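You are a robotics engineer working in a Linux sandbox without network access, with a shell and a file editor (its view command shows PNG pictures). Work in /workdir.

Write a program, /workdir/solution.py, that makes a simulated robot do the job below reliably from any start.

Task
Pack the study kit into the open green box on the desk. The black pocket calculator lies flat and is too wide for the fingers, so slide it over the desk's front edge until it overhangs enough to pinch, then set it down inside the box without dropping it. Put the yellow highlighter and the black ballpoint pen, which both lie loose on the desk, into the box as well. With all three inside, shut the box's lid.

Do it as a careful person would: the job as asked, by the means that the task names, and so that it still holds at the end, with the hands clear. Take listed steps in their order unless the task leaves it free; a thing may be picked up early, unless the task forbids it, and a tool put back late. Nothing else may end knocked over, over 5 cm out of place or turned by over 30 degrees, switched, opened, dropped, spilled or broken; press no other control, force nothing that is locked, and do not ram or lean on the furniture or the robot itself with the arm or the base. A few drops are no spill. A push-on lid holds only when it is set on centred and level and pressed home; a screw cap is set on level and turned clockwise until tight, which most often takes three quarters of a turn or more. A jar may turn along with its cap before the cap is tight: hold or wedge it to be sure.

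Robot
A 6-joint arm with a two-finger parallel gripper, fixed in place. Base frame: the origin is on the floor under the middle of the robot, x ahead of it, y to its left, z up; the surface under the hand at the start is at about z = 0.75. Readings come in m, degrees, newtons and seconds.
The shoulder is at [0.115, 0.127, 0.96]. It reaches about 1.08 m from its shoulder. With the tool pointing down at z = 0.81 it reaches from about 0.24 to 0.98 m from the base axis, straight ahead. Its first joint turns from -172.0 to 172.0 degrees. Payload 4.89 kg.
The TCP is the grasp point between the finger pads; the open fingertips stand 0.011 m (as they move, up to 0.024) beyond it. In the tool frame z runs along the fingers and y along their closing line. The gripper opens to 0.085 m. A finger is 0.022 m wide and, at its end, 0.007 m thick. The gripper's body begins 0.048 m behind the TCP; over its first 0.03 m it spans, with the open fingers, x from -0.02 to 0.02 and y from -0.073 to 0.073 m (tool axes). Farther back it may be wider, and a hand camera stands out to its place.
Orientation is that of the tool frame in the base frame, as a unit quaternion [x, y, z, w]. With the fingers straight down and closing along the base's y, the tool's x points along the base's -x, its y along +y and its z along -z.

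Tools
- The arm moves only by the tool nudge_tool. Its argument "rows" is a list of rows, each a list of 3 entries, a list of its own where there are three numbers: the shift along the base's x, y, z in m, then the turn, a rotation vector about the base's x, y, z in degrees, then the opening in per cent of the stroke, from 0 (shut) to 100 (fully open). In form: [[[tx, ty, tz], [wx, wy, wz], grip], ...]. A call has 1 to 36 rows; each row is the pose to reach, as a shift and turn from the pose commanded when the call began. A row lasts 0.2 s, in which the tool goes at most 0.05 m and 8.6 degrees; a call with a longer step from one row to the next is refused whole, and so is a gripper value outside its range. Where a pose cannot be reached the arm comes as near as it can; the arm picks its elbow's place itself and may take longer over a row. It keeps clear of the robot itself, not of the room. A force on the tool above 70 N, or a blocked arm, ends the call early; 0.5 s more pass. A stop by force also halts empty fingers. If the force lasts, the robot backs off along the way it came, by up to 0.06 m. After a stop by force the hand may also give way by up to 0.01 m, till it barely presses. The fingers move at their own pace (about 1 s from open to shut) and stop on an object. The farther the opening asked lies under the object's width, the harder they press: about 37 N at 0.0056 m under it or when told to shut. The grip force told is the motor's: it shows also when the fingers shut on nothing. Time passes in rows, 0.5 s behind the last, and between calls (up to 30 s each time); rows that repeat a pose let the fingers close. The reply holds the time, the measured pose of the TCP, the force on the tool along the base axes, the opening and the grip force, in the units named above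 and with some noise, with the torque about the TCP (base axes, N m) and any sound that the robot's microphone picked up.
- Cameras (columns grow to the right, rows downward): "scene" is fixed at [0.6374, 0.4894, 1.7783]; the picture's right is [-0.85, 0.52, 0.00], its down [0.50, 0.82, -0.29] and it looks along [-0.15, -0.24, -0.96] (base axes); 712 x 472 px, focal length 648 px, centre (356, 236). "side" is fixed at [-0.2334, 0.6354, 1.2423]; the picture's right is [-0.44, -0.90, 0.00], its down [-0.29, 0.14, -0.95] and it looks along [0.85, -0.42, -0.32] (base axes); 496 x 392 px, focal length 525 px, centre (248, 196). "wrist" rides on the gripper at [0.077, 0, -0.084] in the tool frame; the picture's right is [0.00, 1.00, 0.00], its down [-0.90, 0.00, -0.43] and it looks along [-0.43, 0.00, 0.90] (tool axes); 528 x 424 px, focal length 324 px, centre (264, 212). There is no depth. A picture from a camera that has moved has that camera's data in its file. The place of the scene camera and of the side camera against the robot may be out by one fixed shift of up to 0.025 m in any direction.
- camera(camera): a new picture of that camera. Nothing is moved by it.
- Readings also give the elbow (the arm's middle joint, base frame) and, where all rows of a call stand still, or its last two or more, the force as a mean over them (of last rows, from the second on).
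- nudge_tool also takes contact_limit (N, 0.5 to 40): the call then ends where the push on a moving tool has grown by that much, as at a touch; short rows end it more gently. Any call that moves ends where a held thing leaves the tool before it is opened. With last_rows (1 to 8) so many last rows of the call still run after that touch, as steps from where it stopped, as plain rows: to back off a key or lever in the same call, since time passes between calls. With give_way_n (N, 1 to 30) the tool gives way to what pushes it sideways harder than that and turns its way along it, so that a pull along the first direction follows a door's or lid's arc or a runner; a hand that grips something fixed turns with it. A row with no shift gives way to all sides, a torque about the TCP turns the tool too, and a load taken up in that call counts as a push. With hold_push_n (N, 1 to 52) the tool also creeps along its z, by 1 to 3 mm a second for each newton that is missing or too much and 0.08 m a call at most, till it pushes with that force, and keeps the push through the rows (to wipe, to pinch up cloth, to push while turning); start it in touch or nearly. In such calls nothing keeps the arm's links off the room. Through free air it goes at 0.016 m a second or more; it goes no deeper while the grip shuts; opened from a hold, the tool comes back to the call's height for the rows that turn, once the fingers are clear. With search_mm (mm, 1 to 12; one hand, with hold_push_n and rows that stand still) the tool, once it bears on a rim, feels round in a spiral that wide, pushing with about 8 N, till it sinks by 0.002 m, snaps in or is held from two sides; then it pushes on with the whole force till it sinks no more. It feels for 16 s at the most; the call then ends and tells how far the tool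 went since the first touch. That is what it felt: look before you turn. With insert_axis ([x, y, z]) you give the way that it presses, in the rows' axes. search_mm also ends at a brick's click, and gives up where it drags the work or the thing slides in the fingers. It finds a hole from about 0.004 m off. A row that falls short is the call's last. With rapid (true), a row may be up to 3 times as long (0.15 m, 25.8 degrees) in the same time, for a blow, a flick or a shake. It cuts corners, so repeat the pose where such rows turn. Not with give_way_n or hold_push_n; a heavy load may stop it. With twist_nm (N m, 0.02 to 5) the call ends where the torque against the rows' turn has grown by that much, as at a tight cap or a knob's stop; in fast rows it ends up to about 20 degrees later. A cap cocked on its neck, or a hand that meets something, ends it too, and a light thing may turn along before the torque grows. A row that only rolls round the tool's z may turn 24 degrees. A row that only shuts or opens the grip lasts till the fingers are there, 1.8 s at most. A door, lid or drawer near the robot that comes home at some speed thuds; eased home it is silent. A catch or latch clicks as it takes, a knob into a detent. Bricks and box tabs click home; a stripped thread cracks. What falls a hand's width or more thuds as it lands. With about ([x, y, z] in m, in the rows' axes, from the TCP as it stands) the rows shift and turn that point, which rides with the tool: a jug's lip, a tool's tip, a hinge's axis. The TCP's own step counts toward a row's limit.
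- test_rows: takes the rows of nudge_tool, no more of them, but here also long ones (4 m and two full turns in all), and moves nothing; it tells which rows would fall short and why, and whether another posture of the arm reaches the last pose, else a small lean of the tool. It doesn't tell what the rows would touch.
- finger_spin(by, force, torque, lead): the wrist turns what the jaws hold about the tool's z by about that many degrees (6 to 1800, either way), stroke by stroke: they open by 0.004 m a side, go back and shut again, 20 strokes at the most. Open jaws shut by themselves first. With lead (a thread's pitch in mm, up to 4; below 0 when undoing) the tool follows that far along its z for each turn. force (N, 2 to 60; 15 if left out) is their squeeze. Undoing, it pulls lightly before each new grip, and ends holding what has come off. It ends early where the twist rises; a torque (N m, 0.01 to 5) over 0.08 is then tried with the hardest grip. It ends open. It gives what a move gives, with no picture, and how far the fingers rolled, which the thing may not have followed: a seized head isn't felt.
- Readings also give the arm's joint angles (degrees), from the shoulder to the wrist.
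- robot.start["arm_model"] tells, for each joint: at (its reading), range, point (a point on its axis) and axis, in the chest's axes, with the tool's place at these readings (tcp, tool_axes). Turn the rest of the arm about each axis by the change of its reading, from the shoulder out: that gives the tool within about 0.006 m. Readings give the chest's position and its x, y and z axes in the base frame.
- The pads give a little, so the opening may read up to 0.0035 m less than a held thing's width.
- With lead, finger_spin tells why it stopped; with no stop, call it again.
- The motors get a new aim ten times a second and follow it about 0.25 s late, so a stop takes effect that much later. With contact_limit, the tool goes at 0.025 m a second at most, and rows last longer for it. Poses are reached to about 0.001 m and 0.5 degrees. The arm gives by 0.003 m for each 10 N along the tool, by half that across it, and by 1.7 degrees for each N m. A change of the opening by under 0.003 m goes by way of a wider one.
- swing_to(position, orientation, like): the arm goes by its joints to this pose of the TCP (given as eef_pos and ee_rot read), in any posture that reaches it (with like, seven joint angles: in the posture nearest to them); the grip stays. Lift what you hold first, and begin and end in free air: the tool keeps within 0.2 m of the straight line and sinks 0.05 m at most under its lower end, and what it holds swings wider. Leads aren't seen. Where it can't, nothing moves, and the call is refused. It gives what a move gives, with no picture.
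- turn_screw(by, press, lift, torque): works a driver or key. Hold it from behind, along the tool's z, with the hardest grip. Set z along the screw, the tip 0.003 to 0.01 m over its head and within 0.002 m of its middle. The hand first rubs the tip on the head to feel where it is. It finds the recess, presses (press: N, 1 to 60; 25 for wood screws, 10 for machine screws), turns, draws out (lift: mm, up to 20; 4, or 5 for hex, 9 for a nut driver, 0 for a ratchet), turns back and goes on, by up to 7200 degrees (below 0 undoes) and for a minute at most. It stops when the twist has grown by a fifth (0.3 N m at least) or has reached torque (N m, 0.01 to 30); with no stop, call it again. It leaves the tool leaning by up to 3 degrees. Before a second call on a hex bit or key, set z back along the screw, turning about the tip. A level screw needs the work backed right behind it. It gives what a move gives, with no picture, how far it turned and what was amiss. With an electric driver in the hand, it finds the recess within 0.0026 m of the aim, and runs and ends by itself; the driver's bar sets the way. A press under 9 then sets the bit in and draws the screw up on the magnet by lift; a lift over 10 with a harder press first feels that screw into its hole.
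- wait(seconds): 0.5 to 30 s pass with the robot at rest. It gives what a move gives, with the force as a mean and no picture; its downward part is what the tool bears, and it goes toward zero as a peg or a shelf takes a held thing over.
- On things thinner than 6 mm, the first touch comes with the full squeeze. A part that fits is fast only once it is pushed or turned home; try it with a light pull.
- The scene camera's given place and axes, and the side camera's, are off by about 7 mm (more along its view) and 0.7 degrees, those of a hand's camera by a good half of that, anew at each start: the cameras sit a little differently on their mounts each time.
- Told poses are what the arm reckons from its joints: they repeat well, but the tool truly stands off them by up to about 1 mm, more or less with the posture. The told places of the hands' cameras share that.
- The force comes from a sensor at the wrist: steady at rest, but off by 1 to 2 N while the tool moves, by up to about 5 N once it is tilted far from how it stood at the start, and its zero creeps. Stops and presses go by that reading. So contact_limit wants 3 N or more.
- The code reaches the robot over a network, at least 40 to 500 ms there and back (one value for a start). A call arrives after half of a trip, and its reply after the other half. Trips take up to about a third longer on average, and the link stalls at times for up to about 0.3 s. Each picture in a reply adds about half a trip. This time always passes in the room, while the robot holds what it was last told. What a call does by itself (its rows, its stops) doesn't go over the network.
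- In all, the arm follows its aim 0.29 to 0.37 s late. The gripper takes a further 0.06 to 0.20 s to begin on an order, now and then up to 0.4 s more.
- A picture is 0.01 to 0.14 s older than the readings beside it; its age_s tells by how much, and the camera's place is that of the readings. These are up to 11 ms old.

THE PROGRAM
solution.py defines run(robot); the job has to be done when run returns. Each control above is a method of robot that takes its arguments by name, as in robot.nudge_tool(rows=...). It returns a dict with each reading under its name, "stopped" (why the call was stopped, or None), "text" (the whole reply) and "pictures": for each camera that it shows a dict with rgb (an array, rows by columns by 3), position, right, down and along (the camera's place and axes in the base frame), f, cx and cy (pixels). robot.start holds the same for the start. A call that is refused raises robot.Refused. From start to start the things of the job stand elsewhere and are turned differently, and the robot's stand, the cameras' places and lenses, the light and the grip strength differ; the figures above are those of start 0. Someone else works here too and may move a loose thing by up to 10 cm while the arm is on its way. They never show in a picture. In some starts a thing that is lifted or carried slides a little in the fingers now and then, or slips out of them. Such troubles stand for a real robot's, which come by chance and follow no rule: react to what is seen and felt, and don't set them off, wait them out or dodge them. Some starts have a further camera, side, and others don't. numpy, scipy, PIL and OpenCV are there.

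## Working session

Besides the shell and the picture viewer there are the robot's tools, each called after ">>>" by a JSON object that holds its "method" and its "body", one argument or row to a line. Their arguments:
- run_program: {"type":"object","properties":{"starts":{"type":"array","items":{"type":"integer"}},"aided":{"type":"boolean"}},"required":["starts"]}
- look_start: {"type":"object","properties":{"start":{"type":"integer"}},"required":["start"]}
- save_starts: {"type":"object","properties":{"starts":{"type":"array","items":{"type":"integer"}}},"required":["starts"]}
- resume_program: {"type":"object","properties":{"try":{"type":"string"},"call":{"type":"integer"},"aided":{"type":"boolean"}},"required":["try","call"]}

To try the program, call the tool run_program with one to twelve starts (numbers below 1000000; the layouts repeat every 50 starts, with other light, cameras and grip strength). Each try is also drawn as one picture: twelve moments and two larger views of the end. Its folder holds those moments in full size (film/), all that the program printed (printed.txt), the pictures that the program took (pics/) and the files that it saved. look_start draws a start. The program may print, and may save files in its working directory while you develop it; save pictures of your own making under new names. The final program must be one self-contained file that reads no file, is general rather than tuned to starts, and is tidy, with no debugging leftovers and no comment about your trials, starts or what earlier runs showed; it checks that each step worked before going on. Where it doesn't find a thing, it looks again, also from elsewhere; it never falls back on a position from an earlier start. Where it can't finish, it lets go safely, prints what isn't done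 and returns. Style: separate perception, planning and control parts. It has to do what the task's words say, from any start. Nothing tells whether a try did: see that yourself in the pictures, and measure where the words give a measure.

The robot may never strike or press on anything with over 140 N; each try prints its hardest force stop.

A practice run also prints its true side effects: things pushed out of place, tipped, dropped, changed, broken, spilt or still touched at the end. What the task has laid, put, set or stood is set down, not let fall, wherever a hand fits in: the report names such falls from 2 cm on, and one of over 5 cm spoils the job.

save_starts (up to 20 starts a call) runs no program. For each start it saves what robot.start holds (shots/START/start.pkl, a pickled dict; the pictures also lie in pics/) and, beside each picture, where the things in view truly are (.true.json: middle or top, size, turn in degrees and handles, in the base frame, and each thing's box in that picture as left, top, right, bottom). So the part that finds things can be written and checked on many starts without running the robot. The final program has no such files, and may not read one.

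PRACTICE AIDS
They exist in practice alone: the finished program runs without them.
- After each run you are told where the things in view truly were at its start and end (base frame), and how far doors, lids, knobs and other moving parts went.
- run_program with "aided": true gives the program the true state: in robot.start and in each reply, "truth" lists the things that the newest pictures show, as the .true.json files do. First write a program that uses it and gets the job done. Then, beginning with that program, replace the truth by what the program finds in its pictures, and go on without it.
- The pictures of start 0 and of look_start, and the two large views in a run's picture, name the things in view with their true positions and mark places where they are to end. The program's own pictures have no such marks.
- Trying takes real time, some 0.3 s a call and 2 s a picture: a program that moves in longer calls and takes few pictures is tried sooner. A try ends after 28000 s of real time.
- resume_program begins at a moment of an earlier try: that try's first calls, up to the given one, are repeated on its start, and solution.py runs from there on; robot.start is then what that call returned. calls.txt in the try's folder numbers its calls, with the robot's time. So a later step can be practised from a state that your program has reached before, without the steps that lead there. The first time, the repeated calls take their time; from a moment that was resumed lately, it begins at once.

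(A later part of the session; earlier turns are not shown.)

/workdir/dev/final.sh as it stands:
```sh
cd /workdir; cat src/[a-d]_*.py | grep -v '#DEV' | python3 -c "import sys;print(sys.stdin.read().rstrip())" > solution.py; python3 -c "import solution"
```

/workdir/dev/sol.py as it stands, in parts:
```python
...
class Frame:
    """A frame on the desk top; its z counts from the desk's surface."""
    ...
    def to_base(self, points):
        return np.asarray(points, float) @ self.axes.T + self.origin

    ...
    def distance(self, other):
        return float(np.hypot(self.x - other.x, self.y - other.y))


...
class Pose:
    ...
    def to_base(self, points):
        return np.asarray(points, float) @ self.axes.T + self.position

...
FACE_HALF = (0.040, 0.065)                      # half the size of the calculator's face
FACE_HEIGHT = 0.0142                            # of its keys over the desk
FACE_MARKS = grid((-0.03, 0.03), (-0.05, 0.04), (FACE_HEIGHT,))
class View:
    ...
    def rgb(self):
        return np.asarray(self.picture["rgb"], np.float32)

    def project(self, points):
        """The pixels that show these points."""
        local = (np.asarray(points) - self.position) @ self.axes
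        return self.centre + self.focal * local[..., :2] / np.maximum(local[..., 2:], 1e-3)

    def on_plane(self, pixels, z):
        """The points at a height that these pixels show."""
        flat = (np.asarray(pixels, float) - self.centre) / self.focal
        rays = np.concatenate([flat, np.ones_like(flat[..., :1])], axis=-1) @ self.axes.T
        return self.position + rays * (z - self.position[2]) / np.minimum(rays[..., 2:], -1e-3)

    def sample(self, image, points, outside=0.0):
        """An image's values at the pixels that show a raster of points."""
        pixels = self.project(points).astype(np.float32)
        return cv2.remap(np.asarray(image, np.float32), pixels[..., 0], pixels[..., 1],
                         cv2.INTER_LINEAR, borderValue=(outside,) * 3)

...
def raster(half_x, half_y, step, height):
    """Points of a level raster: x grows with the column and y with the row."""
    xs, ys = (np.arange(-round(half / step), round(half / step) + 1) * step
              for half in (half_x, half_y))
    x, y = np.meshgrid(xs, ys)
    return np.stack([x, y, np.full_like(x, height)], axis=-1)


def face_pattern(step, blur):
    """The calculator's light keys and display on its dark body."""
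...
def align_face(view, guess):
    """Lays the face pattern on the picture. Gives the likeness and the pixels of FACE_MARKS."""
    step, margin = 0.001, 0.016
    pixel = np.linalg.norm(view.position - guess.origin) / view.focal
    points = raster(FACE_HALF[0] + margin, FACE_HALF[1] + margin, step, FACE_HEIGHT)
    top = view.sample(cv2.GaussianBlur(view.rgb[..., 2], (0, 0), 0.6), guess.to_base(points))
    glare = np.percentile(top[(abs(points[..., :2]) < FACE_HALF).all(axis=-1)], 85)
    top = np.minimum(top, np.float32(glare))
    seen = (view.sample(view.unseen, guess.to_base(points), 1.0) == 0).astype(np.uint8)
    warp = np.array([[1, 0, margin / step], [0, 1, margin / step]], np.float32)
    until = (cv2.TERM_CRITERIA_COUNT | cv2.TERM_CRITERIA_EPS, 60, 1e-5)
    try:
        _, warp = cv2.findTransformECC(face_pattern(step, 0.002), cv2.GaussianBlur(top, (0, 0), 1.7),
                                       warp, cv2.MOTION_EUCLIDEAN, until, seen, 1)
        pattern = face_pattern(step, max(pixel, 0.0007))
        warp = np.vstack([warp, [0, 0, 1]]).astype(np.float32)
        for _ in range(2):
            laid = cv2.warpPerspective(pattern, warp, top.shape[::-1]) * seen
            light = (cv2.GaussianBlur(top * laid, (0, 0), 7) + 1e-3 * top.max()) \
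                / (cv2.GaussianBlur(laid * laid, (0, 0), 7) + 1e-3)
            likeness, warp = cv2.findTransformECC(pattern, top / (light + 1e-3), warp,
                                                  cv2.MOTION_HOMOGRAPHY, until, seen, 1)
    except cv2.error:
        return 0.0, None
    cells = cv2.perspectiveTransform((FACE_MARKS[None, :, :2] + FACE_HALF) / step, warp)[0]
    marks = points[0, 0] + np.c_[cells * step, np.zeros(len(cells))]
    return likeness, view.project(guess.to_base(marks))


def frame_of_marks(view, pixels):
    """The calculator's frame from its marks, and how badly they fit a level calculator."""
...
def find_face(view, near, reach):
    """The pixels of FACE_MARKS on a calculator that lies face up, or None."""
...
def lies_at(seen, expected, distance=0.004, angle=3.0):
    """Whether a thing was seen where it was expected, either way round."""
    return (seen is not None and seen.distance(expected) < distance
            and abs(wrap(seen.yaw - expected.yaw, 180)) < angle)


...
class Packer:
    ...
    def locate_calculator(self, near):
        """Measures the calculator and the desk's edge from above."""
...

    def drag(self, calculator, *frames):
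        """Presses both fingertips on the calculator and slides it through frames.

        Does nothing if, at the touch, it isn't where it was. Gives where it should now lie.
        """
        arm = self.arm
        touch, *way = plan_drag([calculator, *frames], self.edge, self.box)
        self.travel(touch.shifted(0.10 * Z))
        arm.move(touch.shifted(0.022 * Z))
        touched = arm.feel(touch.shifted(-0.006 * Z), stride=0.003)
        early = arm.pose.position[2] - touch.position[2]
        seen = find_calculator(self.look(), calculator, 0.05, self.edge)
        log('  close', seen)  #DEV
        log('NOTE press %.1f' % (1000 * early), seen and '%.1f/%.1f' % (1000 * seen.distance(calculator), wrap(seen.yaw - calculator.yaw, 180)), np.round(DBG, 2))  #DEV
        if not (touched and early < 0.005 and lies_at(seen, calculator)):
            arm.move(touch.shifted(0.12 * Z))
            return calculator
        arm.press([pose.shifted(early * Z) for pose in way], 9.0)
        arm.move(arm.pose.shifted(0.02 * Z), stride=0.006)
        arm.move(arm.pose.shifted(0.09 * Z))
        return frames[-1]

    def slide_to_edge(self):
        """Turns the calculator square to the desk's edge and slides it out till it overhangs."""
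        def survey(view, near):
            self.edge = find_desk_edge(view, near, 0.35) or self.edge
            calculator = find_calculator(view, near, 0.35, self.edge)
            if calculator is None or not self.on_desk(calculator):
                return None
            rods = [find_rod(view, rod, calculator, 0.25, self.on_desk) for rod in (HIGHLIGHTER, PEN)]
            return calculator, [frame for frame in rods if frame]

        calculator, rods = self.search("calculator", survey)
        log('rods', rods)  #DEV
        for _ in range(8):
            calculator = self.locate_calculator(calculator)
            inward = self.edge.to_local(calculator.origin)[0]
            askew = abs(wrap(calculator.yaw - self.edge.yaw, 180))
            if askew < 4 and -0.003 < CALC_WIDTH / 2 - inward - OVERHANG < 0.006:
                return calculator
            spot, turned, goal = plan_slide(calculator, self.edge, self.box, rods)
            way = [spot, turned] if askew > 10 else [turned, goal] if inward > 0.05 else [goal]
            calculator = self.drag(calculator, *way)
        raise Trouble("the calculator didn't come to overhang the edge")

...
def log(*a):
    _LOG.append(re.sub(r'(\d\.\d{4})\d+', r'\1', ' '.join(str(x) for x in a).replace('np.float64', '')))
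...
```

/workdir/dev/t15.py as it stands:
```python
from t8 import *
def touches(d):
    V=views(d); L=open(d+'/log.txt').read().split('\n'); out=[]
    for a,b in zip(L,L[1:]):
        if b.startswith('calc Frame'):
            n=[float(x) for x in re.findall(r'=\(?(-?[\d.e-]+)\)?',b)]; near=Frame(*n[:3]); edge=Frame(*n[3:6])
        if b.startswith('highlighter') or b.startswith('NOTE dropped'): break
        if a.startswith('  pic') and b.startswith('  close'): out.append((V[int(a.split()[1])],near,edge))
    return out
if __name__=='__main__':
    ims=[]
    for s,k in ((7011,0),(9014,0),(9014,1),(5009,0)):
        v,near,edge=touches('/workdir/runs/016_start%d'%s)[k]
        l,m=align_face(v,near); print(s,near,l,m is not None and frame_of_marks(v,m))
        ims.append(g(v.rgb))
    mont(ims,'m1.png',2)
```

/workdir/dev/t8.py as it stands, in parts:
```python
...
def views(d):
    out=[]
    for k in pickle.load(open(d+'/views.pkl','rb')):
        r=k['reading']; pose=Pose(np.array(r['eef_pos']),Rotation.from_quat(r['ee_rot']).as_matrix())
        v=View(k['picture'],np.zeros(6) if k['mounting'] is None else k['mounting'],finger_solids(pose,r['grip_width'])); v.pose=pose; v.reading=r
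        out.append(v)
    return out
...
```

View /workdir/dev/m1.png

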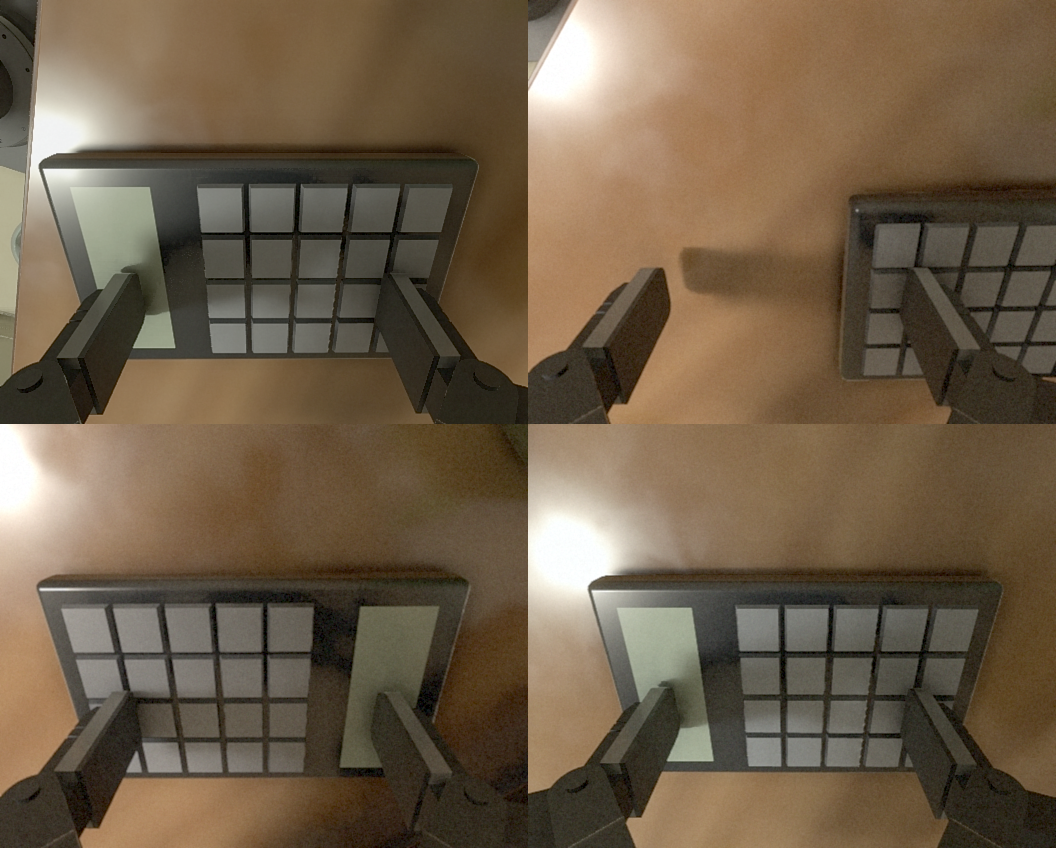

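```bash
cd /workdir/dev; cat > t16.py <<'EOF'
from t15 import *
def align2(view, guess, mode):
    step, margin = 0.001, 0.016
    pixel = np.linalg.norm(view.position - guess.origin) / view.focal
    points = raster(FACE_HALF[0] + margin, FACE_HALF[1] + margin, step, FACE_HEIGHT)
    top = view.sample(cv2.GaussianBlur(view.rgb[..., 2], (0, 0), 0.6), guess.to_base(points))
    seen = (view.sample(view.unseen, guess.to_base(points), 1.0) == 0).astype(np.uint8)
    inner=(abs(points[..., :2]) < FACE_HALF).all(axis=-1)
    if mode[0]=='clip': top=np.minimum(top,np.float32(np.percentile(top[inner],mode[1])))
    if mode[0]=='even': top = top/(cv2.GaussianBlur(top,(0,0),mode[1])+0.1*top.mean()+1e-6)
    if mode[0]=='mask': seen&=cv2.GaussianBlur(top,(0,0),4)<mode[1]*np.percentile(top[inner],75)
    warp = np.array([[1, 0, margin / step], [0, 1, margin / step]], np.float32)
    until = (cv2.TERM_CRITERIA_COUNT | cv2.TERM_CRITERIA_EPS, 60, 1e-5)
    hp=(lambda im: im-cv2.GaussianBlur(im,(0,0),mode[1])) if mode[0]=='hp' else (lambda im: im)
    try:
        _, warp = cv2.findTransformECC(hp(face_pattern(step, 0.002)), hp(cv2.GaussianBlur(np.log(top+10) if mode[0]=='hp' else top, (0, 0), 1.7)),
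                                       warp, cv2.MOTION_EUCLIDEAN, until, seen, 1)
        pattern = face_pattern(step, max(pixel, 0.0007))
        warp = np.vstack([warp, [0, 0, 1]]).astype(np.float32)
        for _ in range(2):
            laid = cv2.warpPerspective(pattern, warp, top.shape[::-1]) * seen
            light = (cv2.GaussianBlur(top * laid, (0, 0), 7) + 1e-3 * top.max()) \
                / (cv2.GaussianBlur(laid * laid, (0, 0), 7) + 1e-3)
            likeness, warp = cv2.findTransformECC(pattern, top / (light + 1e-3), warp,
                                                  cv2.MOTION_HOMOGRAPHY, until, seen, 1)
    except cv2.error:
        return 0.0, None
    cells = cv2.perspectiveTransform((FACE_MARKS[None, :, :2] + FACE_HALF) / step, warp)[0]
    marks = points[0, 0] + np.c_[cells * step, np.zeros(len(cells))]
    return likeness, view.project(guess.to_base(marks))
modes=[('clip',85),('clip',70),('even',12),('even',20),('mask',1.3),('mask',1.6),('hp',8)]
R=[]
for d in sorted(glob.glob('/workdir/runs/01[3456]_*')):
    for v,near,edge in touches(d):
        r=[]
        for mode in modes:
            l,m=align2(v,near,mode); f=m is not None and frame_of_marks(v,m)
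            r.append((l,1000*f[0].distance(near) if f else 99))
        R.append(r)
        if min(x[0] for x in r)<0.92: print(d[-10:],' | '.join('%.2f %.1f'%x for x in r))
print(np.median(np.array(R),axis=0).round(2).T,len(R))
EOF
python3 t16.py
```

```text
13_start39 0.00 99.0 | 0.00 99.0 | 0.00 99.0 | 0.00 99.0 | 0.00 99.0 | 0.00 99.0 | 0.00 99.0
4_start157 0.00 99.0 | 0.00 99.0 | 0.00 99.0 | 0.00 99.0 | 0.47 19.5 | 0.17 22.5 | 0.00 99.0
14_start51 0.00 99.0 | 0.00 99.0 | 0.00 99.0 | 0.00 99.0 | 0.44 24.7 | 0.44 40.4 | 0.00 99.0
14_start51 0.88 1.1 | 0.83 0.9 | 0.89 1.2 | 0.88 1.2 | 0.94 1.0 | 0.94 1.2 | 0.87 1.2
15_start29 0.93 1.2 | 0.92 1.1 | 0.92 1.2 | 0.92 1.2 | 0.93 1.2 | 0.93 1.2 | 0.93 1.2
15_start31 0.00 99.0 | 0.00 99.0 | 0.39 62.3 | 0.28 13.5 | 0.00 99.0 | 0.47 53.4 | 0.00 99.0
start20017 0.94 0.9 | 0.91 0.8 | 0.93 1.0 | 0.94 1.0 | 0.94 1.0 | 0.94 1.0 | 0.95 1.0
start30018 0.94 0.9 | 0.92 0.7 | 0.93 0.9 | 0.93 0.9 | 0.94 0.9 | 0.94 0.9 | 0.94 0.9
_start5009 0.88 0.8 | 0.82 0.9 | 0.93 0.9 | 0.93 0.9 | 0.95 1.0 | 0.95 0.9 | 0.91 0.9
_start7011 0.00 99.0 | 0.78 0.6 | 0.87 0.5 | 0.87 0.5 | 0.94 0.6 | 0.93 0.6 | 0.85 0.5
_start9014 0.00 99.0 | 0.57 12.8 | 0.56 13.3 | 0.55 13.5 | 0.00 99.0 | 0.00 99.0 | 0.53 13.6
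_start9014 0.92 0.7 | 0.87 0.6 | 0.95 0.7 | 0.95 0.7 | 0.95 0.8 | 0.95 0.7 | 0.95 0.8
_start9014 0.94 0.9 | 0.92 0.9 | 0.95 1.1 | 0.95 1.0 | 0.95 1.0 | 0.95 1.0 | 0.95 1.0
[[0.96 0.94 0.95 0.96 0.96 0.96 0.96]
 [0.78 0.69 0.86 0.85 0.8  0.8  0.8 ]] 75
```

```bash
cd /workdir && cp dev/sol.py dev/sol_old.py && python3 - <<'EOF'
def edit(p, pairs):
    s=open(p).read()
    for a,b in pairs:
        assert s.count(a)==1,(p,a,s.count(a))
        s=s.replace(a,b)
    open(p,'w').write(s)
edit('src/b_see.py',[
('''    glare = np.percentile(top[(abs(points[..., :2]) < FACE_HALF).all(axis=-1)], 85)
    top = np.minimum(top, np.float32(glare))
    seen = (view.sample(view.unseen, guess.to_base(points), 1.0) == 0).astype(np.uint8)
''','''    on_face = (abs(points[..., :2]) < FACE_HALF).all(axis=-1)
    glare = cv2.GaussianBlur(top, (0, 0), 4) > 1.5 * np.percentile(top[on_face], 75)
    seen = ((view.sample(view.unseen, guess.to_base(points), 1.0) == 0) & ~glare).astype(np.uint8)
''')])
edit('src/d_ctl.py',[
('''    def drag(self, calculator, *frames):
        """Presses both fingertips on the calculator and slides it through frames.

        Does nothing if, at the touch, it isn't where it was. Gives where it should now lie.
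        """
''','''    def drag(self, calculator, frames, settled):
        """Presses both fingertips on the calculator and slides it through frames.

        Does nothing unless, at the touch, it is seen where it was; only one that is settled, that is,
        found twice at the same place, may go unseen there. Gives where it should now lie.
        """
'''),
('''        if not (touched and early < 0.005 and lies_at(seen, calculator)):
''','''        in_place = settled if seen is None else lies_at(seen, calculator, 0.008, 6.0)
        if not (touched and early < 0.005 and in_place):
'''),
('''        for _ in range(8):
            calculator = self.locate_calculator(calculator)
''','''        earlier = None
        for _ in range(8):
            calculator = self.locate_calculator(calculator)
'''),
('''            calculator = self.drag(calculator, *way)
''','''            earlier, calculator = calculator, self.drag(calculator, way, lies_at(earlier, calculator))
'''),
])
EOF
sh dev/build.sh; cd dev; cat > t17.py <<'EOF'
from t8 import *
import sol_old
from multiprocessing import Pool
cv2.setNumThreads(1)
def job(d):
    V=views(d); out=[]
    for i,v in enumerate(V[:9]):
        p=v.on_plane([264,150],0.75); near=Frame(p[0],p[1],0.0)
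        a=sol_old.find_face(v,near,0.3); la=sol_old.DBG[1]; b=find_face(v,near,0.3); lb=sol.DBG[1]
        out.append((d[-14:],i,a is not None,b is not None,round(la,2),round(lb,2),None if a is None or b is None else round(float(abs(a-b).max()),2)))
    return out
if __name__=='__main__':
    R=sum(Pool(4).map(job,sorted(glob.glob('/workdir/runs/01[46]_*'))),[])
    for r in R:
        if r[2]!=r[3] or (r[6] or 0)>0.7: print(r)
    print(len(R),sum(r[2] for r in R),sum(r[3] for r in R), sorted(r[5] for r in R if r[3])[:12])
EOF
time python3 t17.py
```

```text
('ns/014_start51', 8, True, True, 0.99, 0.98, 3.11)
216 214 214 [0.86, 0.94, 0.94, 0.94, 0.94, 0.94, 0.96, 0.96, 0.96, 0.96, 0.96, 0.96]
real	3m20.264s
user	6m17.553s
sys	0m17.370s
```

```bash
cd /workdir && sed -i 's/lies_at(seen, calculator, 0.008, 6.0)/lies_at(seen, calculator, 0.006, 6.0)/' src/d_ctl.py && sh dev/final.sh && awk 'length>110{print FILENAME": "NR}' solution.py; grep -n -E "DEV|DBG|[^.]log\(|trace\(|keep\(|extra\(|pickle|open\(" solution.py; wc -l solution.py; md5sum solution.py
```

```text
1269 solution.py
7c714d58dc00125be6a03f217b425cc4  solution.py
```

>>> {"method": "run_program", "body": {
  "starts": [7011,70111,80101,90109,11119,12120,13122,14123,15125,16126]
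}}

```text
start 7011: the program ran to its end; ended at 271 s after 113 calls; force stops 0; side effects: none; picture: runs/017_start7011/film.png
truly, at the start (base frame, m): calculator middle [0.567, 0.186, 0.756], turned 111.0 degrees; keepsake box top [0.605, 0.453, 0.753], turned 180.0 degrees; highlighter middle [0.645, 0.053, 0.757], turned -90.0 degrees; keepsake box middle [0.605, 0.453, 0.788], turned -90.0 degrees; ballpoint pen middle [0.653, -0.097, 0.754], turned -90.0 degrees; keepsake box lid middle [0.706, 0.453, 0.896], turned to 105.0 degrees (shut 0.0, open 105.0)
truly, at the end (base frame, m): calculator middle [0.631, 0.453, 0.76], turned 180.0 degrees; highlighter middle [0.639, 0.449, 0.773], turned -1.0 degrees; keepsake box middle [0.607, 0.453, 0.788], turned -90.0 degrees; ballpoint pen middle [0.611, 0.451, 0.77], turned 0.0 degrees; keepsake box lid middle [0.607, 0.453, 0.833], turned to -0.0 degrees (shut 0.0, open 105.0); lid middle [0.766, 0.655, 0.923], turned -90.0 degrees; water bottle middle [0.766, 0.655, 0.839], turned -90.0 degrees; lid middle [0.768, 0.745, 0.92], turned -90.0 degrees; enter key middle [0.842, 0.532, 0.774], slid to -0.0 (shut 0.0, open 0.003); laptop middle [0.86, 0.258, 0.821], turned -90.0 degrees; flask middle [0.768, 0.745, 0.841], turned -90.0 degrees; laptop stand middle [0.855, 0.258, 0.797], turned -90.0 degrees; laptop lid middle [0.982, 0.258, 0.991], turned to 114.0 degrees (shut 0.0, open 114.0)
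truly, parts that move: keepsake box lid turns from 0 (shut) to 105 (open) degrees: 105 at the start, -0 to 105 on the way, -0 at the end; laptop lid turns from 0 (shut) to 114 (open) degrees: 114 at the start, 114 to 114 on the way, 114 at the end; laptop power button slides from 0 (shut) to 2 (open) mm: -0 at the start, -0 to -0 on the way, -0 at the end; left mouse button slides from 0 (shut) to 1 (open) mm: -0 at the start, -0 to -0 on the way, -0 at the end; enter key slides from 0 (shut) to 3 (open) mm: -0 at the start, -0 to -0 on the way, -0 at the end; lamp button slides from 0 (shut) to 2 (open) mm: -0 at the start, -0 to -0 on the way, -0 at the end; space key slides from 0 (shut) to 3 (open) mm: -0 at the start, -0 to -0 on the way, -0 at the end; desk drawer slides from 0 (shut) to 320 (open) mm: 0 at the start, 0 to 0 on the way, 0 at the end
The calculator, the highlighter and the pen are in the box, and its lid is shut.

start 70111: the program ran to its end; ended at 271 s after 113 calls; force stops 0; side effects: none; picture: runs/017_start70111/film.png
truly, at the start (base frame, m): calculator middle [0.567, 0.186, 0.756], turned 111.0 degrees; keepsake box top [0.605, 0.453, 0.753], turned 180.0 degrees; highlighter middle [0.645, 0.053, 0.757], turned -90.0 degrees; keepsake box middle [0.605, 0.453, 0.788], turned -90.0 degrees; ballpoint pen middle [0.653, -0.097, 0.754], turned -90.0 degrees; keepsake box lid middle [0.706, 0.453, 0.896], turned to 105.0 degrees (shut 0.0, open 105.0); laptop lid middle [0.982, 0.258, 0.991], turned to 114.0 degrees (shut 0.0, open 114.0); laptop power button middle [0.949, 0.108, 0.861], slid to -0.0 (shut 0.0, open 0.002); laptop middle [0.861, 0.258, 0.821], turned -90.0 degrees
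truly, at the end (base frame, m): calculator middle [0.633, 0.453, 0.76], turned 180.0 degrees; highlighter middle [0.638, 0.447, 0.773], turned -1.0 degrees; keepsake box middle [0.607, 0.453, 0.788], turned -90.0 degrees; ballpoint pen middle [0.61, 0.45, 0.77], turned 0.0 degrees; keepsake box lid middle [0.607, 0.453, 0.833], turned to -0.0 degrees (shut 0.0, open 105.0); lid middle [0.766, 0.655, 0.923], turned -90.0 degrees; lamp head middle [0.86, 0.596, 1.206], turned to 0.0 degrees (shut 0.0, open 60.0); water bottle middle [0.766, 0.655, 0.839], turned -90.0 degrees; lid middle [0.768, 0.745, 0.92], turned -90.0 degrees; enter key middle [0.842, 0.532, 0.774], slid to -0.0 (shut 0.0, open 0.003); laptop middle [0.86, 0.258, 0.821], turned -90.0 degrees; flask middle [0.768, 0.745, 0.841], turned -90.0 degrees; laptop stand middle [0.855, 0.258, 0.797], turned -90.0 degrees; laptop lid middle [0.982, 0.258, 0.991], turned to 114.0 degrees (shut 0.0, open 114.0)
truly, parts that move: keepsake box lid turns from 0 (shut) to 105 (open) degrees: 105 at the start, -0 to 105 on the way, -0 at the end; laptop lid turns from 0 (shut) to 114 (open) degrees: 114 at the start, 114 to 114 on the way, 114 at the end; laptop power button slides from 0 (shut) to 2 (open) mm: -0 at the start, -0 to -0 on the way, -0 at the end; lamp head turns from 0 (shut) to 60 (open) degrees: 0 at the start, 0 to 0 on the way, 0 at the end; left mouse button slides from 0 (shut) to 1 (open) mm: -0 at the start, -0 to -0 on the way, -0 at the end; enter key slides from 0 (shut) to 3 (open) mm: -0 at the start, -0 to -0 on the way, -0 at the end; lamp button slides from 0 (shut) to 2 (open) mm: -0 at the start, -0 to -0 on the way, -0 at the end; desk drawer slides from 0 (shut) to 320 (open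) mm: 0 at the start, 0 to 0 on the way, 0 at the end
The calculator, the highlighter and the pen are in the box, and its lid is shut.

start 80101: the program ran to its end; ended at 316 s after 113 calls; force stops 0; side effects: none; picture: runs/017_start80101/film.png
truly, at the start (base frame, m): calculator middle [0.585, 0.187, 0.756], turned -76.0 degrees; keepsake box top [0.605, 0.453, 0.753], turned 180.0 degrees; highlighter middle [0.645, 0.053, 0.757], turned -90.0 degrees; keepsake box middle [0.605, 0.453, 0.788], turned -90.0 degrees; ballpoint pen middle [0.652, -0.097, 0.754], turned -90.0 degrees; keepsake box lid middle [0.706, 0.453, 0.896], turned to 105.0 degrees (shut 0.0, open 105.0)
truly, at the end (base frame, m): calculator middle [0.632, 0.451, 0.76], turned 2.0 degrees; highlighter middle [0.638, 0.45, 0.773], turned 2.0 degrees; keepsake box middle [0.607, 0.453, 0.788], turned -90.0 degrees; ballpoint pen middle [0.61, 0.451, 0.77], turned -1.0 degrees; keepsake box lid middle [0.607, 0.453, 0.833], turned to -0.0 degrees (shut 0.0, open 105.0); lid middle [0.766, 0.655, 0.923], turned -90.0 degrees; lamp head middle [0.86, 0.595, 1.206], turned to 0.0 degrees (shut 0.0, open 60.0); water bottle middle [0.766, 0.655, 0.839], turned -90.0 degrees; lid middle [0.768, 0.745, 0.92], turned -90.0 degrees; enter key middle [0.842, 0.532, 0.774], slid to -0.0 (shut 0.0, open 0.003); snack pouch middle [0.608, 0.837, 1.128], turned 0.0 degrees; glue bottle middle [0.52, 0.835, 1.108], turned 0.0 degrees; lid middle [0.52, 0.835, 1.161], turned 0.0 degrees; laptop middle [0.861, 0.258, 0.821], turned -90.0 degrees; flask middle [0.768, 0.745, 0.841], turned -90.0 degrees; laptop stand middle [0.855, 0.258, 0.797], turned -90.0 degrees
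truly, parts that move: keepsake box lid turns from 0 (shut) to 105 (open) degrees: 105 at the start, -0 to 105 on the way, -0 at the end; lamp head turns from 0 (shut) to 60 (open) degrees: 0 at the start, 0 to 0 on the way, 0 at the end; laptop lid turns from 0 (shut) to 114 (open) degrees: 114 at the start, 114 to 114 on the way, 114 at the end; laptop power button slides from 0 (shut) to 2 (open) mm: -0 at the start, -0 to -0 on the way, -0 at the end; left mouse button slides from 0 (shut) to 1 (open) mm: -0 at the start, -0 to -0 on the way, -0 at the end; enter key slides from 0 (shut) to 3 (open) mm: -0 at the start, -0 to -0 on the way, -0 at the end; phone stand plate turns from 0 (shut) to 50 (open) degrees: -0 at the start, -0 to -0 on the way, -0 at the end; fan rotor turns from 0 (shut) to 360 (open) degrees: -0 at the start, -0 to -0 on the way, -0 at the end
The calculator, the highlighter and the pen are in the box, and its lid is shut.

start 90109: the program ran to its end; ended at 354 s after 120 calls; force stops 0; side effects: none; picture: runs/017_start90109/film.png
truly, at the start (base frame, m): calculator middle [0.592, 0.192, 0.756], turned 113.0 degrees; keepsake box top [0.594, 0.47, 0.753], turned -177.0 degrees; highlighter middle [0.645, 0.053, 0.757], turned -90.0 degrees; keepsake box middle [0.594, 0.47, 0.788], turned -87.0 degrees; ballpoint pen middle [0.652, -0.097, 0.754], turned -90.0 degrees; keepsake box lid middle [0.695, 0.476, 0.896], turned to 105.0 degrees (shut 0.0, open 105.0)
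truly, at the end (base frame, m): calculator middle [0.621, 0.473, 0.76], turned -176.0 degrees; highlighter middle [0.626, 0.47, 0.773], turned 4.0 degrees; keepsake box middle [0.596, 0.47, 0.788], turned -87.0 degrees; ballpoint pen middle [0.598, 0.469, 0.77], turned 3.0 degrees; keepsake box lid middle [0.596, 0.47, 0.833], turned to -0.0 degrees (shut 0.0, open 105.0); lid middle [0.766, 0.655, 0.923], turned -90.0 degrees; lamp head middle [0.86, 0.595, 1.206], turned to 0.0 degrees (shut 0.0, open 60.0); water bottle middle [0.766, 0.655, 0.839], turned -90.0 degrees; lid middle [0.768, 0.745, 0.92], turned -90.0 degrees; snack pouch middle [0.608, 0.837, 1.128], turned 0.0 degrees; glue bottle middle [0.52, 0.835, 1.108], turned 0.0 degrees; enter key middle [0.842, 0.532, 0.774], slid to -0.0 (shut 0.0, open 0.003); flask middle [0.768, 0.745, 0.841], turned -90.0 degrees; laptop middle [0.86, 0.258, 0.821], turned -90.0 degrees; laptop stand middle [0.855, 0.258, 0.797], turned -90.0 degrees; short pen pot middle [0.815, 0.855, 1.113], turned -90.0 degrees
truly, parts that move: keepsake box lid turns from 0 (shut) to 105 (open) degrees: 105 at the start, -0 to 105 on the way, -0 at the end; lamp head turns from 0 (shut) to 60 (open) degrees: 0 at the start, 0 to 0 on the way, 0 at the end; laptop lid turns from 0 (shut) to 114 (open) degrees: 114 at the start, 114 to 114 on the way, 114 at the end; laptop power button slides from 0 (shut) to 2 (open) mm: -0 at the start, -0 to -0 on the way, -0 at the end; left mouse button slides from 0 (shut) to 1 (open) mm: -0 at the start, -0 to -0 on the way, -0 at the end; enter key slides from 0 (shut) to 3 (open) mm: -0 at the start, -0 to -0 on the way, -0 at the end; lamp button slides from 0 (shut) to 2 (open) mm: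 -0 at the start, -0 to -0 on the way, -0 at the end; desk drawer slides from 0 (shut) to 320 (open) mm: 0 at the start, 0 to 0 on the way, 0 at the end
The calculator, the highlighter and the pen are in the box, and its lid is shut.

start 11119: the program ran to its end; ended at 306 s after 112 calls; force stops 0; side effects: none; picture: runs/017_start11119/film.png
truly, at the start (base frame, m): calculator middle [0.625, 0.203, 0.756], turned -90.0 degrees; keepsake box top [0.647, 0.383, 0.753], turned -172.0 degrees; highlighter middle [0.695, 0.053, 0.757], turned -90.0 degrees; keepsake box middle [0.647, 0.383, 0.788], turned -82.0 degrees; ballpoint pen middle [0.703, -0.097, 0.754], turned -90.0 degrees; keepsake box lid middle [0.747, 0.398, 0.896], turned to 105.0 degrees (shut 0.0, open 105.0)
truly, at the end (base frame, m): calculator middle [0.672, 0.388, 0.76], turned -173.0 degrees; highlighter middle [0.678, 0.383, 0.773], turned 9.0 degrees; keepsake box middle [0.648, 0.383, 0.788], turned -82.0 degrees; ballpoint pen middle [0.651, 0.381, 0.77], turned 9.0 degrees; keepsake box lid middle [0.648, 0.383, 0.833], turned to -0.0 degrees (shut 0.0, open 105.0); lid middle [0.816, 0.655, 0.923], turned -90.0 degrees; lamp head middle [0.91, 0.596, 1.206], turned to 0.0 degrees (shut 0.0, open 60.0); laptop middle [0.91, 0.258, 0.821], turned -90.0 degrees; water bottle middle [0.816, 0.655, 0.839], turned -90.0 degrees; laptop stand middle [0.905, 0.258, 0.797], turned -90.0 degrees; enter key middle [0.892, 0.532, 0.774], slid to -0.0 (shut 0.0, open 0.003); laptop lid middle [1.032, 0.258, 0.991], turned to 114.0 degrees (shut 0.0, open 114.0); lid middle [0.818, 0.745, 0.92], turned -90.0 degrees
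truly, parts that move: keepsake box lid turns from 0 (shut) to 105 (open) degrees: 105 at the start, -0 to 105 on the way, -0 at the end; lamp head turns from 0 (shut) to 60 (open) degrees: 0 at the start, 0 to 0 on the way, 0 at the end; laptop lid turns from 0 (shut) to 114 (open) degrees: 114 at the start, 114 to 114 on the way, 114 at the end; laptop power button slides from 0 (shut) to 2 (open) mm: -0 at the start, -0 to -0 on the way, -0 at the end; left mouse button slides from 0 (shut) to 1 (open) mm: -0 at the start, -0 to -0 on the way, -0 at the end; enter key slides from 0 (shut) to 3 (open) mm: -0 at the start, -0 to -0 on the way, -0 at the end; space key slides from 0 (shut) to 3 (open) mm: -0 at the start, -0 to -0 on the way, -0 at the end; lamp button slides from 0 (shut) to 2 (open) mm: -0 at the start, -0 to -0 on the way, -0 at the end
The calculator, the highlighter and the pen are in the box, and its lid is shut.

start 12120: the program ran to its end; ended at 292 s after 113 calls; force stops 0; side effects: none; picture: runs/017_start12120/film.png
truly, at the start (base frame, m): calculator middle [0.595, 0.268, 0.756], turned -55.0 degrees; keepsake box top [0.605, 0.503, 0.753], turned 180.0 degrees; highlighter middle [0.645, 0.103, 0.757], turned -90.0 degrees; keepsake box middle [0.605, 0.503, 0.788], turned -90.0 degrees; ballpoint pen middle [0.653, -0.047, 0.754], turned -90.0 degrees; keepsake box lid middle [0.706, 0.503, 0.896], turned to 105.0 degrees (shut 0.0, open 105.0); fan rotor middle [0.524, -0.322, 0.838], turned to -0.0 degrees (shut 0.0, open 360.0); desk fan middle [0.527, -0.322, 0.809], turned -90.0 degrees; computer mouse middle [0.815, -0.1, 0.771], turned -76.0 degrees; left mouse button middle [0.836, -0.082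, 0.783], slid to -0.0 (shut 0.0, open 0.001)
truly, at the end (base frame, m): calculator middle [0.631, 0.502, 0.76], turned 1.0 degrees; highlighter middle [0.636, 0.501, 0.773], turned 0.0 degrees; keepsake box middle [0.606, 0.503, 0.788], turned -90.0 degrees; ballpoint pen middle [0.608, 0.501, 0.77], turned 0.0 degrees; keepsake box lid middle [0.606, 0.503, 0.833], turned to -0.0 degrees (shut 0.0, open 105.0); lid middle [0.766, 0.705, 0.923], turned -90.0 degrees; lamp head middle [0.86, 0.646, 1.206], turned to 0.0 degrees (shut 0.0, open 60.0); water bottle middle [0.766, 0.705, 0.839], turned -90.0 degrees; enter key middle [0.842, 0.582, 0.774], slid to -0.0 (shut 0.0, open 0.003); snack pouch middle [0.608, 0.887, 1.128], turned 0.0 degrees; glue bottle middle [0.52, 0.885, 1.108], turned 0.0 degrees; laptop middle [0.86, 0.308, 0.821], turned -90.0 degrees; flask middle [0.768, 0.795, 0.841], turned -90.0 degrees; laptop stand middle [0.855, 0.308, 0.797], turned -90.0 degrees; laptop lid middle [0.982, 0.308, 0.991], turned to 114.0 degrees (shut 0.0, open 114.0); marker middle [0.678, 0.938, 1.056], turned 0.0 degrees
truly, parts that move: keepsake box lid turns from 0 (shut) to 105 (open) degrees: 105 at the start, -0 to 105 on the way, -0 at the end; fan rotor turns from 0 (shut) to 360 (open) degrees: -0 at the start, -0 to -0 on the way, -0 at the end; left mouse button slides from 0 (shut) to 1 (open) mm: -0 at the start, -0 to -0 on the way, -0 at the end; lamp head turns from 0 (shut) to 60 (open) degrees: 0 at the start, 0 to 0 on the way, 0 at the end; laptop lid turns from 0 (shut) to 114 (open) degrees: 114 at the start, 114 to 114 on the way, 114 at the end; laptop power button slides from 0 (shut) to 2 (open) mm: -0 at the start, -0 to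 -0 on the way, -0 at the end; enter key slides from 0 (shut) to 3 (open) mm: -0 at the start, -0 to -0 on the way, -0 at the end; lamp button slides from 0 (shut) to 2 (open) mm: -0 at the start, -0 to -0 on the way, -0 at the end
The calculator, the highlighter and the pen are in the box, and its lid is shut.

start 13122: the program ran to its end; ended at 277 s after 113 calls; force stops 0; side effects: none; picture: runs/017_start13122/film.png
truly, at the start (base frame, m): calculator middle [0.58, 0.242, 0.756], turned 66.0 degrees; keepsake box top [0.605, 0.503, 0.753], turned 180.0 degrees; highlighter middle [0.645, 0.103, 0.757], turned -90.0 degrees; keepsake box middle [0.605, 0.503, 0.788], turned -90.0 degrees; ballpoint pen middle [0.652, -0.047, 0.754], turned -90.0 degrees; keepsake box lid middle [0.706, 0.503, 0.896], turned to 105.0 degrees (shut 0.0, open 105.0)
truly, at the end (base frame, m): calculator middle [0.634, 0.503, 0.76], turned 1.0 degrees; highlighter middle [0.638, 0.5, 0.773], turned 0.0 degrees; keepsake box middle [0.608, 0.502, 0.788], turned -90.0 degrees; ballpoint pen middle [0.61, 0.5, 0.77], turned 1.0 degrees; keepsake box lid middle [0.608, 0.502, 0.833], turned to -0.0 degrees (shut 0.0, open 105.0); lid middle [0.766, 0.705, 0.923], turned -90.0 degrees; lamp head middle [0.86, 0.645, 1.206], turned to 0.0 degrees (shut 0.0, open 60.0); water bottle middle [0.766, 0.705, 0.839], turned -90.0 degrees; enter key middle [0.842, 0.582, 0.774], slid to -0.0 (shut 0.0, open 0.003); laptop middle [0.861, 0.308, 0.821], turned -90.0 degrees; flask middle [0.768, 0.795, 0.841], turned -90.0 degrees; laptop stand middle [0.855, 0.308, 0.797], turned -90.0 degrees; laptop lid middle [0.982, 0.308, 0.991], turned to 114.0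 degrees (shut 0.0, open 114.0)
truly, parts that move: keepsake box lid turns from 0 (shut) to 105 (open) degrees: 105 at the start, -0 to 105 on the way, -0 at the end; lamp head turns from 0 (shut) to 60 (open) degrees: 0 at the start, 0 to 0 on the way, 0 at the end; bear charm turns from 0 (shut) to 70 (open) degrees: -0 at the start, -0 to -0 on the way, -0 at the end; laptop lid turns from 0 (shut) to 114 (open) degrees: 114 at the start, 114 to 114 on the way, 114 at the end; laptop power button slides from 0 (shut) to 2 (open) mm: -0 at the start, -0 to -0 on the way, -0 at the end; left mouse button slides from 0 (shut) to 1 (open) mm: -0 at the start, -0 to -0 on the way, -0 at the end; enter key slides from 0 (shut) to 3 (open) mm: -0 at the start, -0 to -0 on the way, -0 at the end; space key slides from 0 (shut) to 3 (open) mm: -0 at the start, -0 to -0 on the way, -0 at the end
The calculator, the highlighter and the pen are in the box, and its lid is shut.

start 14123: the program ran to its end; ended at 264 s after 113 calls; force stops 0; side effects: none; picture: runs/017_start14123/film.png
truly, at the start (base frame, m): calculator middle [0.629, 0.142, 0.756], turned -56.0 degrees; keepsake box top [0.655, 0.403, 0.753], turned 180.0 degrees; highlighter middle [0.695, 0.003, 0.757], turned -90.0 degrees; keepsake box middle [0.655, 0.403, 0.788], turned -90.0 degrees; ballpoint pen middle [0.702, -0.147, 0.754], turned -90.0 degrees; keepsake box lid middle [0.756, 0.403, 0.896], turned to 105.0 degrees (shut 0.0, open 105.0)
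truly, at the end (base frame, m): calculator middle [0.681, 0.403, 0.76], turned 1.0 degrees; highlighter middle [0.688, 0.399, 0.773], turned 0.0 degrees; keepsake box middle [0.658, 0.403, 0.788], turned -90.0 degrees; ballpoint pen middle [0.66, 0.401, 0.77], turned 0.0 degrees; keepsake box lid middle [0.658, 0.403, 0.833], turned to -0.0 degrees (shut 0.0, open 105.0); lid middle [0.816, 0.605, 0.923], turned -90.0 degrees; lamp head middle [0.91, 0.545, 1.206], turned to 0.0 degrees (shut 0.0, open 60.0); water bottle middle [0.816, 0.605, 0.839], turned -90.0 degrees; lid middle [0.818, 0.695, 0.92], turned -90.0 degrees; enter key middle [0.892, 0.482, 0.774], slid to -0.0 (shut 0.0, open 0.003); laptop middle [0.911, 0.208, 0.821], turned -90.0 degrees; flask middle [0.818, 0.695, 0.841], turned -90.0 degrees; laptop stand middle [0.905, 0.208, 0.797], turned -90.0 degrees; laptop lid middle [1.032, 0.208, 0.991], turned to 114.0 degrees (shut 0.0, open 114.0)
truly, parts that move: keepsake box lid turns from 0 (shut) to 105 (open) degrees: 105 at the start, -0 to 105 on the way, -0 at the end; lamp head turns from 0 (shut) to 60 (open) degrees: 0 at the start, 0 to 0 on the way, 0 at the end; laptop lid turns from 0 (shut) to 114 (open) degrees: 114 at the start, 114 to 114 on the way, 114 at the end; laptop power button slides from 0 (shut) to 2 (open) mm: -0 at the start, -0 to -0 on the way, -0 at the end; left mouse button slides from 0 (shut) to 1 (open) mm: -0 at the start, -0 to -0 on the way, -0 at the end; enter key slides from 0 (shut) to 3 (open) mm: -0 at the start, -0 to -0 on the way, -0 at the end; lamp button slides from 0 (shut) to 2 (open) mm: -0 at the start, -0 to -0 on the way, -0 at the end; desk drawer slides from 0 (shut) to 320 (open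) mm: 0 at the start, 0 to 0 on the way, 0 at the end
The calculator, the highlighter and the pen are in the box, and its lid is shut.

start 15125: the program ran to its end; ended at 287 s after 120 calls; force stops 0; side effects: none; picture: runs/017_start15125/film.png
truly, at the start (base frame, m): calculator middle [0.613, 0.208, 0.756], turned 62.0 degrees; keepsake box top [0.655, 0.453, 0.753], turned 180.0 degrees; highlighter middle [0.695, 0.053, 0.757], turned -90.0 degrees; keepsake box middle [0.655, 0.453, 0.788], turned -90.0 degrees; ballpoint pen middle [0.703, -0.097, 0.754], turned -90.0 degrees; keepsake box lid middle [0.756, 0.453, 0.896], turned to 105.0 degrees (shut 0.0, open 105.0); fan rotor middle [0.574, -0.372, 0.838], turned to -0.0 degrees (shut 0.0, open 360.0); desk fan middle [0.577, -0.372, 0.809], turned -90.0 degrees
truly, at the end (base frame, m): calculator middle [0.682, 0.452, 0.76], turned 0.0 degrees; highlighter middle [0.688, 0.448, 0.773], turned 0.0 degrees; keepsake box middle [0.657, 0.453, 0.788], turned -90.0 degrees; ballpoint pen middle [0.66, 0.448, 0.77], turned 0.0 degrees; keepsake box lid middle [0.657, 0.453, 0.833], turned to -0.0 degrees (shut 0.0, open 105.0); lid middle [0.816, 0.655, 0.923], turned -90.0 degrees; water bottle middle [0.816, 0.655, 0.839], turned -90.0 degrees; lid middle [0.818, 0.745, 0.92], turned -90.0 degrees; enter key middle [0.892, 0.532, 0.774], slid to -0.0 (shut 0.0, open 0.003); laptop middle [0.91, 0.258, 0.821], turned -90.0 degrees; flask middle [0.818, 0.745, 0.841], turned -90.0 degrees; laptop stand middle [0.905, 0.258, 0.797], turned -90.0 degrees; laptop lid middle [1.032, 0.258, 0.991], turned to 114.0 degrees (shut 0.0, open 114.0)
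truly, parts that move: keepsake box lid turns from 0 (shut) to 105 (open) degrees: 105 at the start, -0 to 105 on the way, -0 at the end; fan rotor turns from 0 (shut) to 360 (open) degrees: -0 at the start, -0 to -0 on the way, -0 at the end; laptop lid turns from 0 (shut) to 114 (open) degrees: 114 at the start, 114 to 114 on the way, 114 at the end; laptop power button slides from 0 (shut) to 2 (open) mm: -0 at the start, -0 to -0 on the way, -0 at the end; enter key slides from 0 (shut) to 3 (open) mm: -0 at the start, -0 to -0 on the way, -0 at the end; left mouse button slides from 0 (shut) to 1 (open) mm: -0 at the start, -0 to -0 on the way, -0 at the end; space key slides from 0 (shut) to 3 (open) mm: -0 at the start, -0 to -0 on the way, -0 at the end; desk drawer slides from 0 (shut) to 320 (open) mm: 0 at the start, 0 to 0 on the way, 0 at the end
The calculator, the highlighter and the pen are in the box, and its lid is shut.

start 16126: the program ran to its end; ended at 272 s after 112 calls; force stops 0; side effects: none; picture: runs/017_start16126/film.png
truly, at the start (base frame, m): calculator middle [0.519, 0.225, 0.756], turned 166.0 degrees; keepsake box top [0.555, 0.453, 0.753], turned 180.0 degrees; highlighter middle [0.595, 0.053, 0.757], turned -90.0 degrees; keepsake box middle [0.555, 0.453, 0.788], turned -90.0 degrees; ballpoint pen middle [0.603, -0.097, 0.754], turned -90.0 degrees; keepsake box lid middle [0.656, 0.453, 0.896], turned to 105.0 degrees (shut 0.0, open 105.0); lid middle [0.47, 0.835, 1.161], turned 0.0 degrees; glue bottle middle [0.47, 0.835, 1.108], turned 0.0 degrees
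truly, at the end (base frame, m): calculator middle [0.582, 0.454, 0.76], turned 179.0 degrees; highlighter middle [0.588, 0.45, 0.773], turned 0.0 degrees; keepsake box middle [0.557, 0.453, 0.788], turned -90.0 degrees; ballpoint pen middle [0.56, 0.451, 0.77], turned 0.0 degrees; keepsake box lid middle [0.557, 0.453, 0.833], turned to -0.0 degrees (shut 0.0, open 105.0); lid middle [0.716, 0.655, 0.923], turned -90.0 degrees; lamp head middle [0.81, 0.596, 1.206], turned to 0.0 degrees (shut 0.0, open 60.0); water bottle middle [0.716, 0.655, 0.839], turned -90.0 degrees; lid middle [0.718, 0.745, 0.92], turned -90.0 degrees; enter key middle [0.792, 0.532, 0.774], slid to -0.0 (shut 0.0, open 0.003); snack pouch middle [0.558, 0.837, 1.128], turned 0.0 degrees; glue bottle middle [0.47, 0.835, 1.108], turned 0.0 degrees; lid middle [0.47, 0.835, 1.161], turned 0.0 degrees; laptop middle [0.81, 0.258, 0.821], turned -90.0 degrees; flask middle [0.718, 0.745, 0.841], turned -90.0 degrees; laptop stand middle [0.805, 0.258, 0.797], turned -90.0 degrees
truly, parts that move: keepsake box lid turns from 0 (shut) to 105 (open) degrees: 105 at the start, -0 to 105 on the way, -0 at the end; lamp head turns from 0 (shut) to 60 (open) degrees: 0 at the start, 0 to 0 on the way, 0 at the end; laptop lid turns from 0 (shut) to 114 (open) degrees: 114 at the start, 114 to 114 on the way, 114 at the end; enter key slides from 0 (shut) to 3 (open) mm: -0 at the start, -0 to -0 on the way, -0 at the end; laptop power button slides from 0 (shut) to 2 (open) mm: -0 at the start, -0 to -0 on the way, -0 at the end; left mouse button slides from 0 (shut) to 1 (open) mm: -0 at the start, -0 to -0 on the way, -0 at the end; space key slides from 0 (shut) to 3 (open) mm: -0 at the start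, -0 to -0 on the way, -0 at the end; desk drawer slides from 0 (shut) to 320 (open) mm: 0 at the start, 0 to 0 on the way, 0 at the end
The calculator, the highlighter and the pen are in the box, and its lid is shut.
```

```bash
cd /workdir && md5sum solution.py && wc -l solution.py && python -c "import ast;ast.parse(open('solution.py').read());print('ok')"
```

```text
7c714d58dc00125be6a03f217b425cc4  solution.py
1269 solution.py
ok
```

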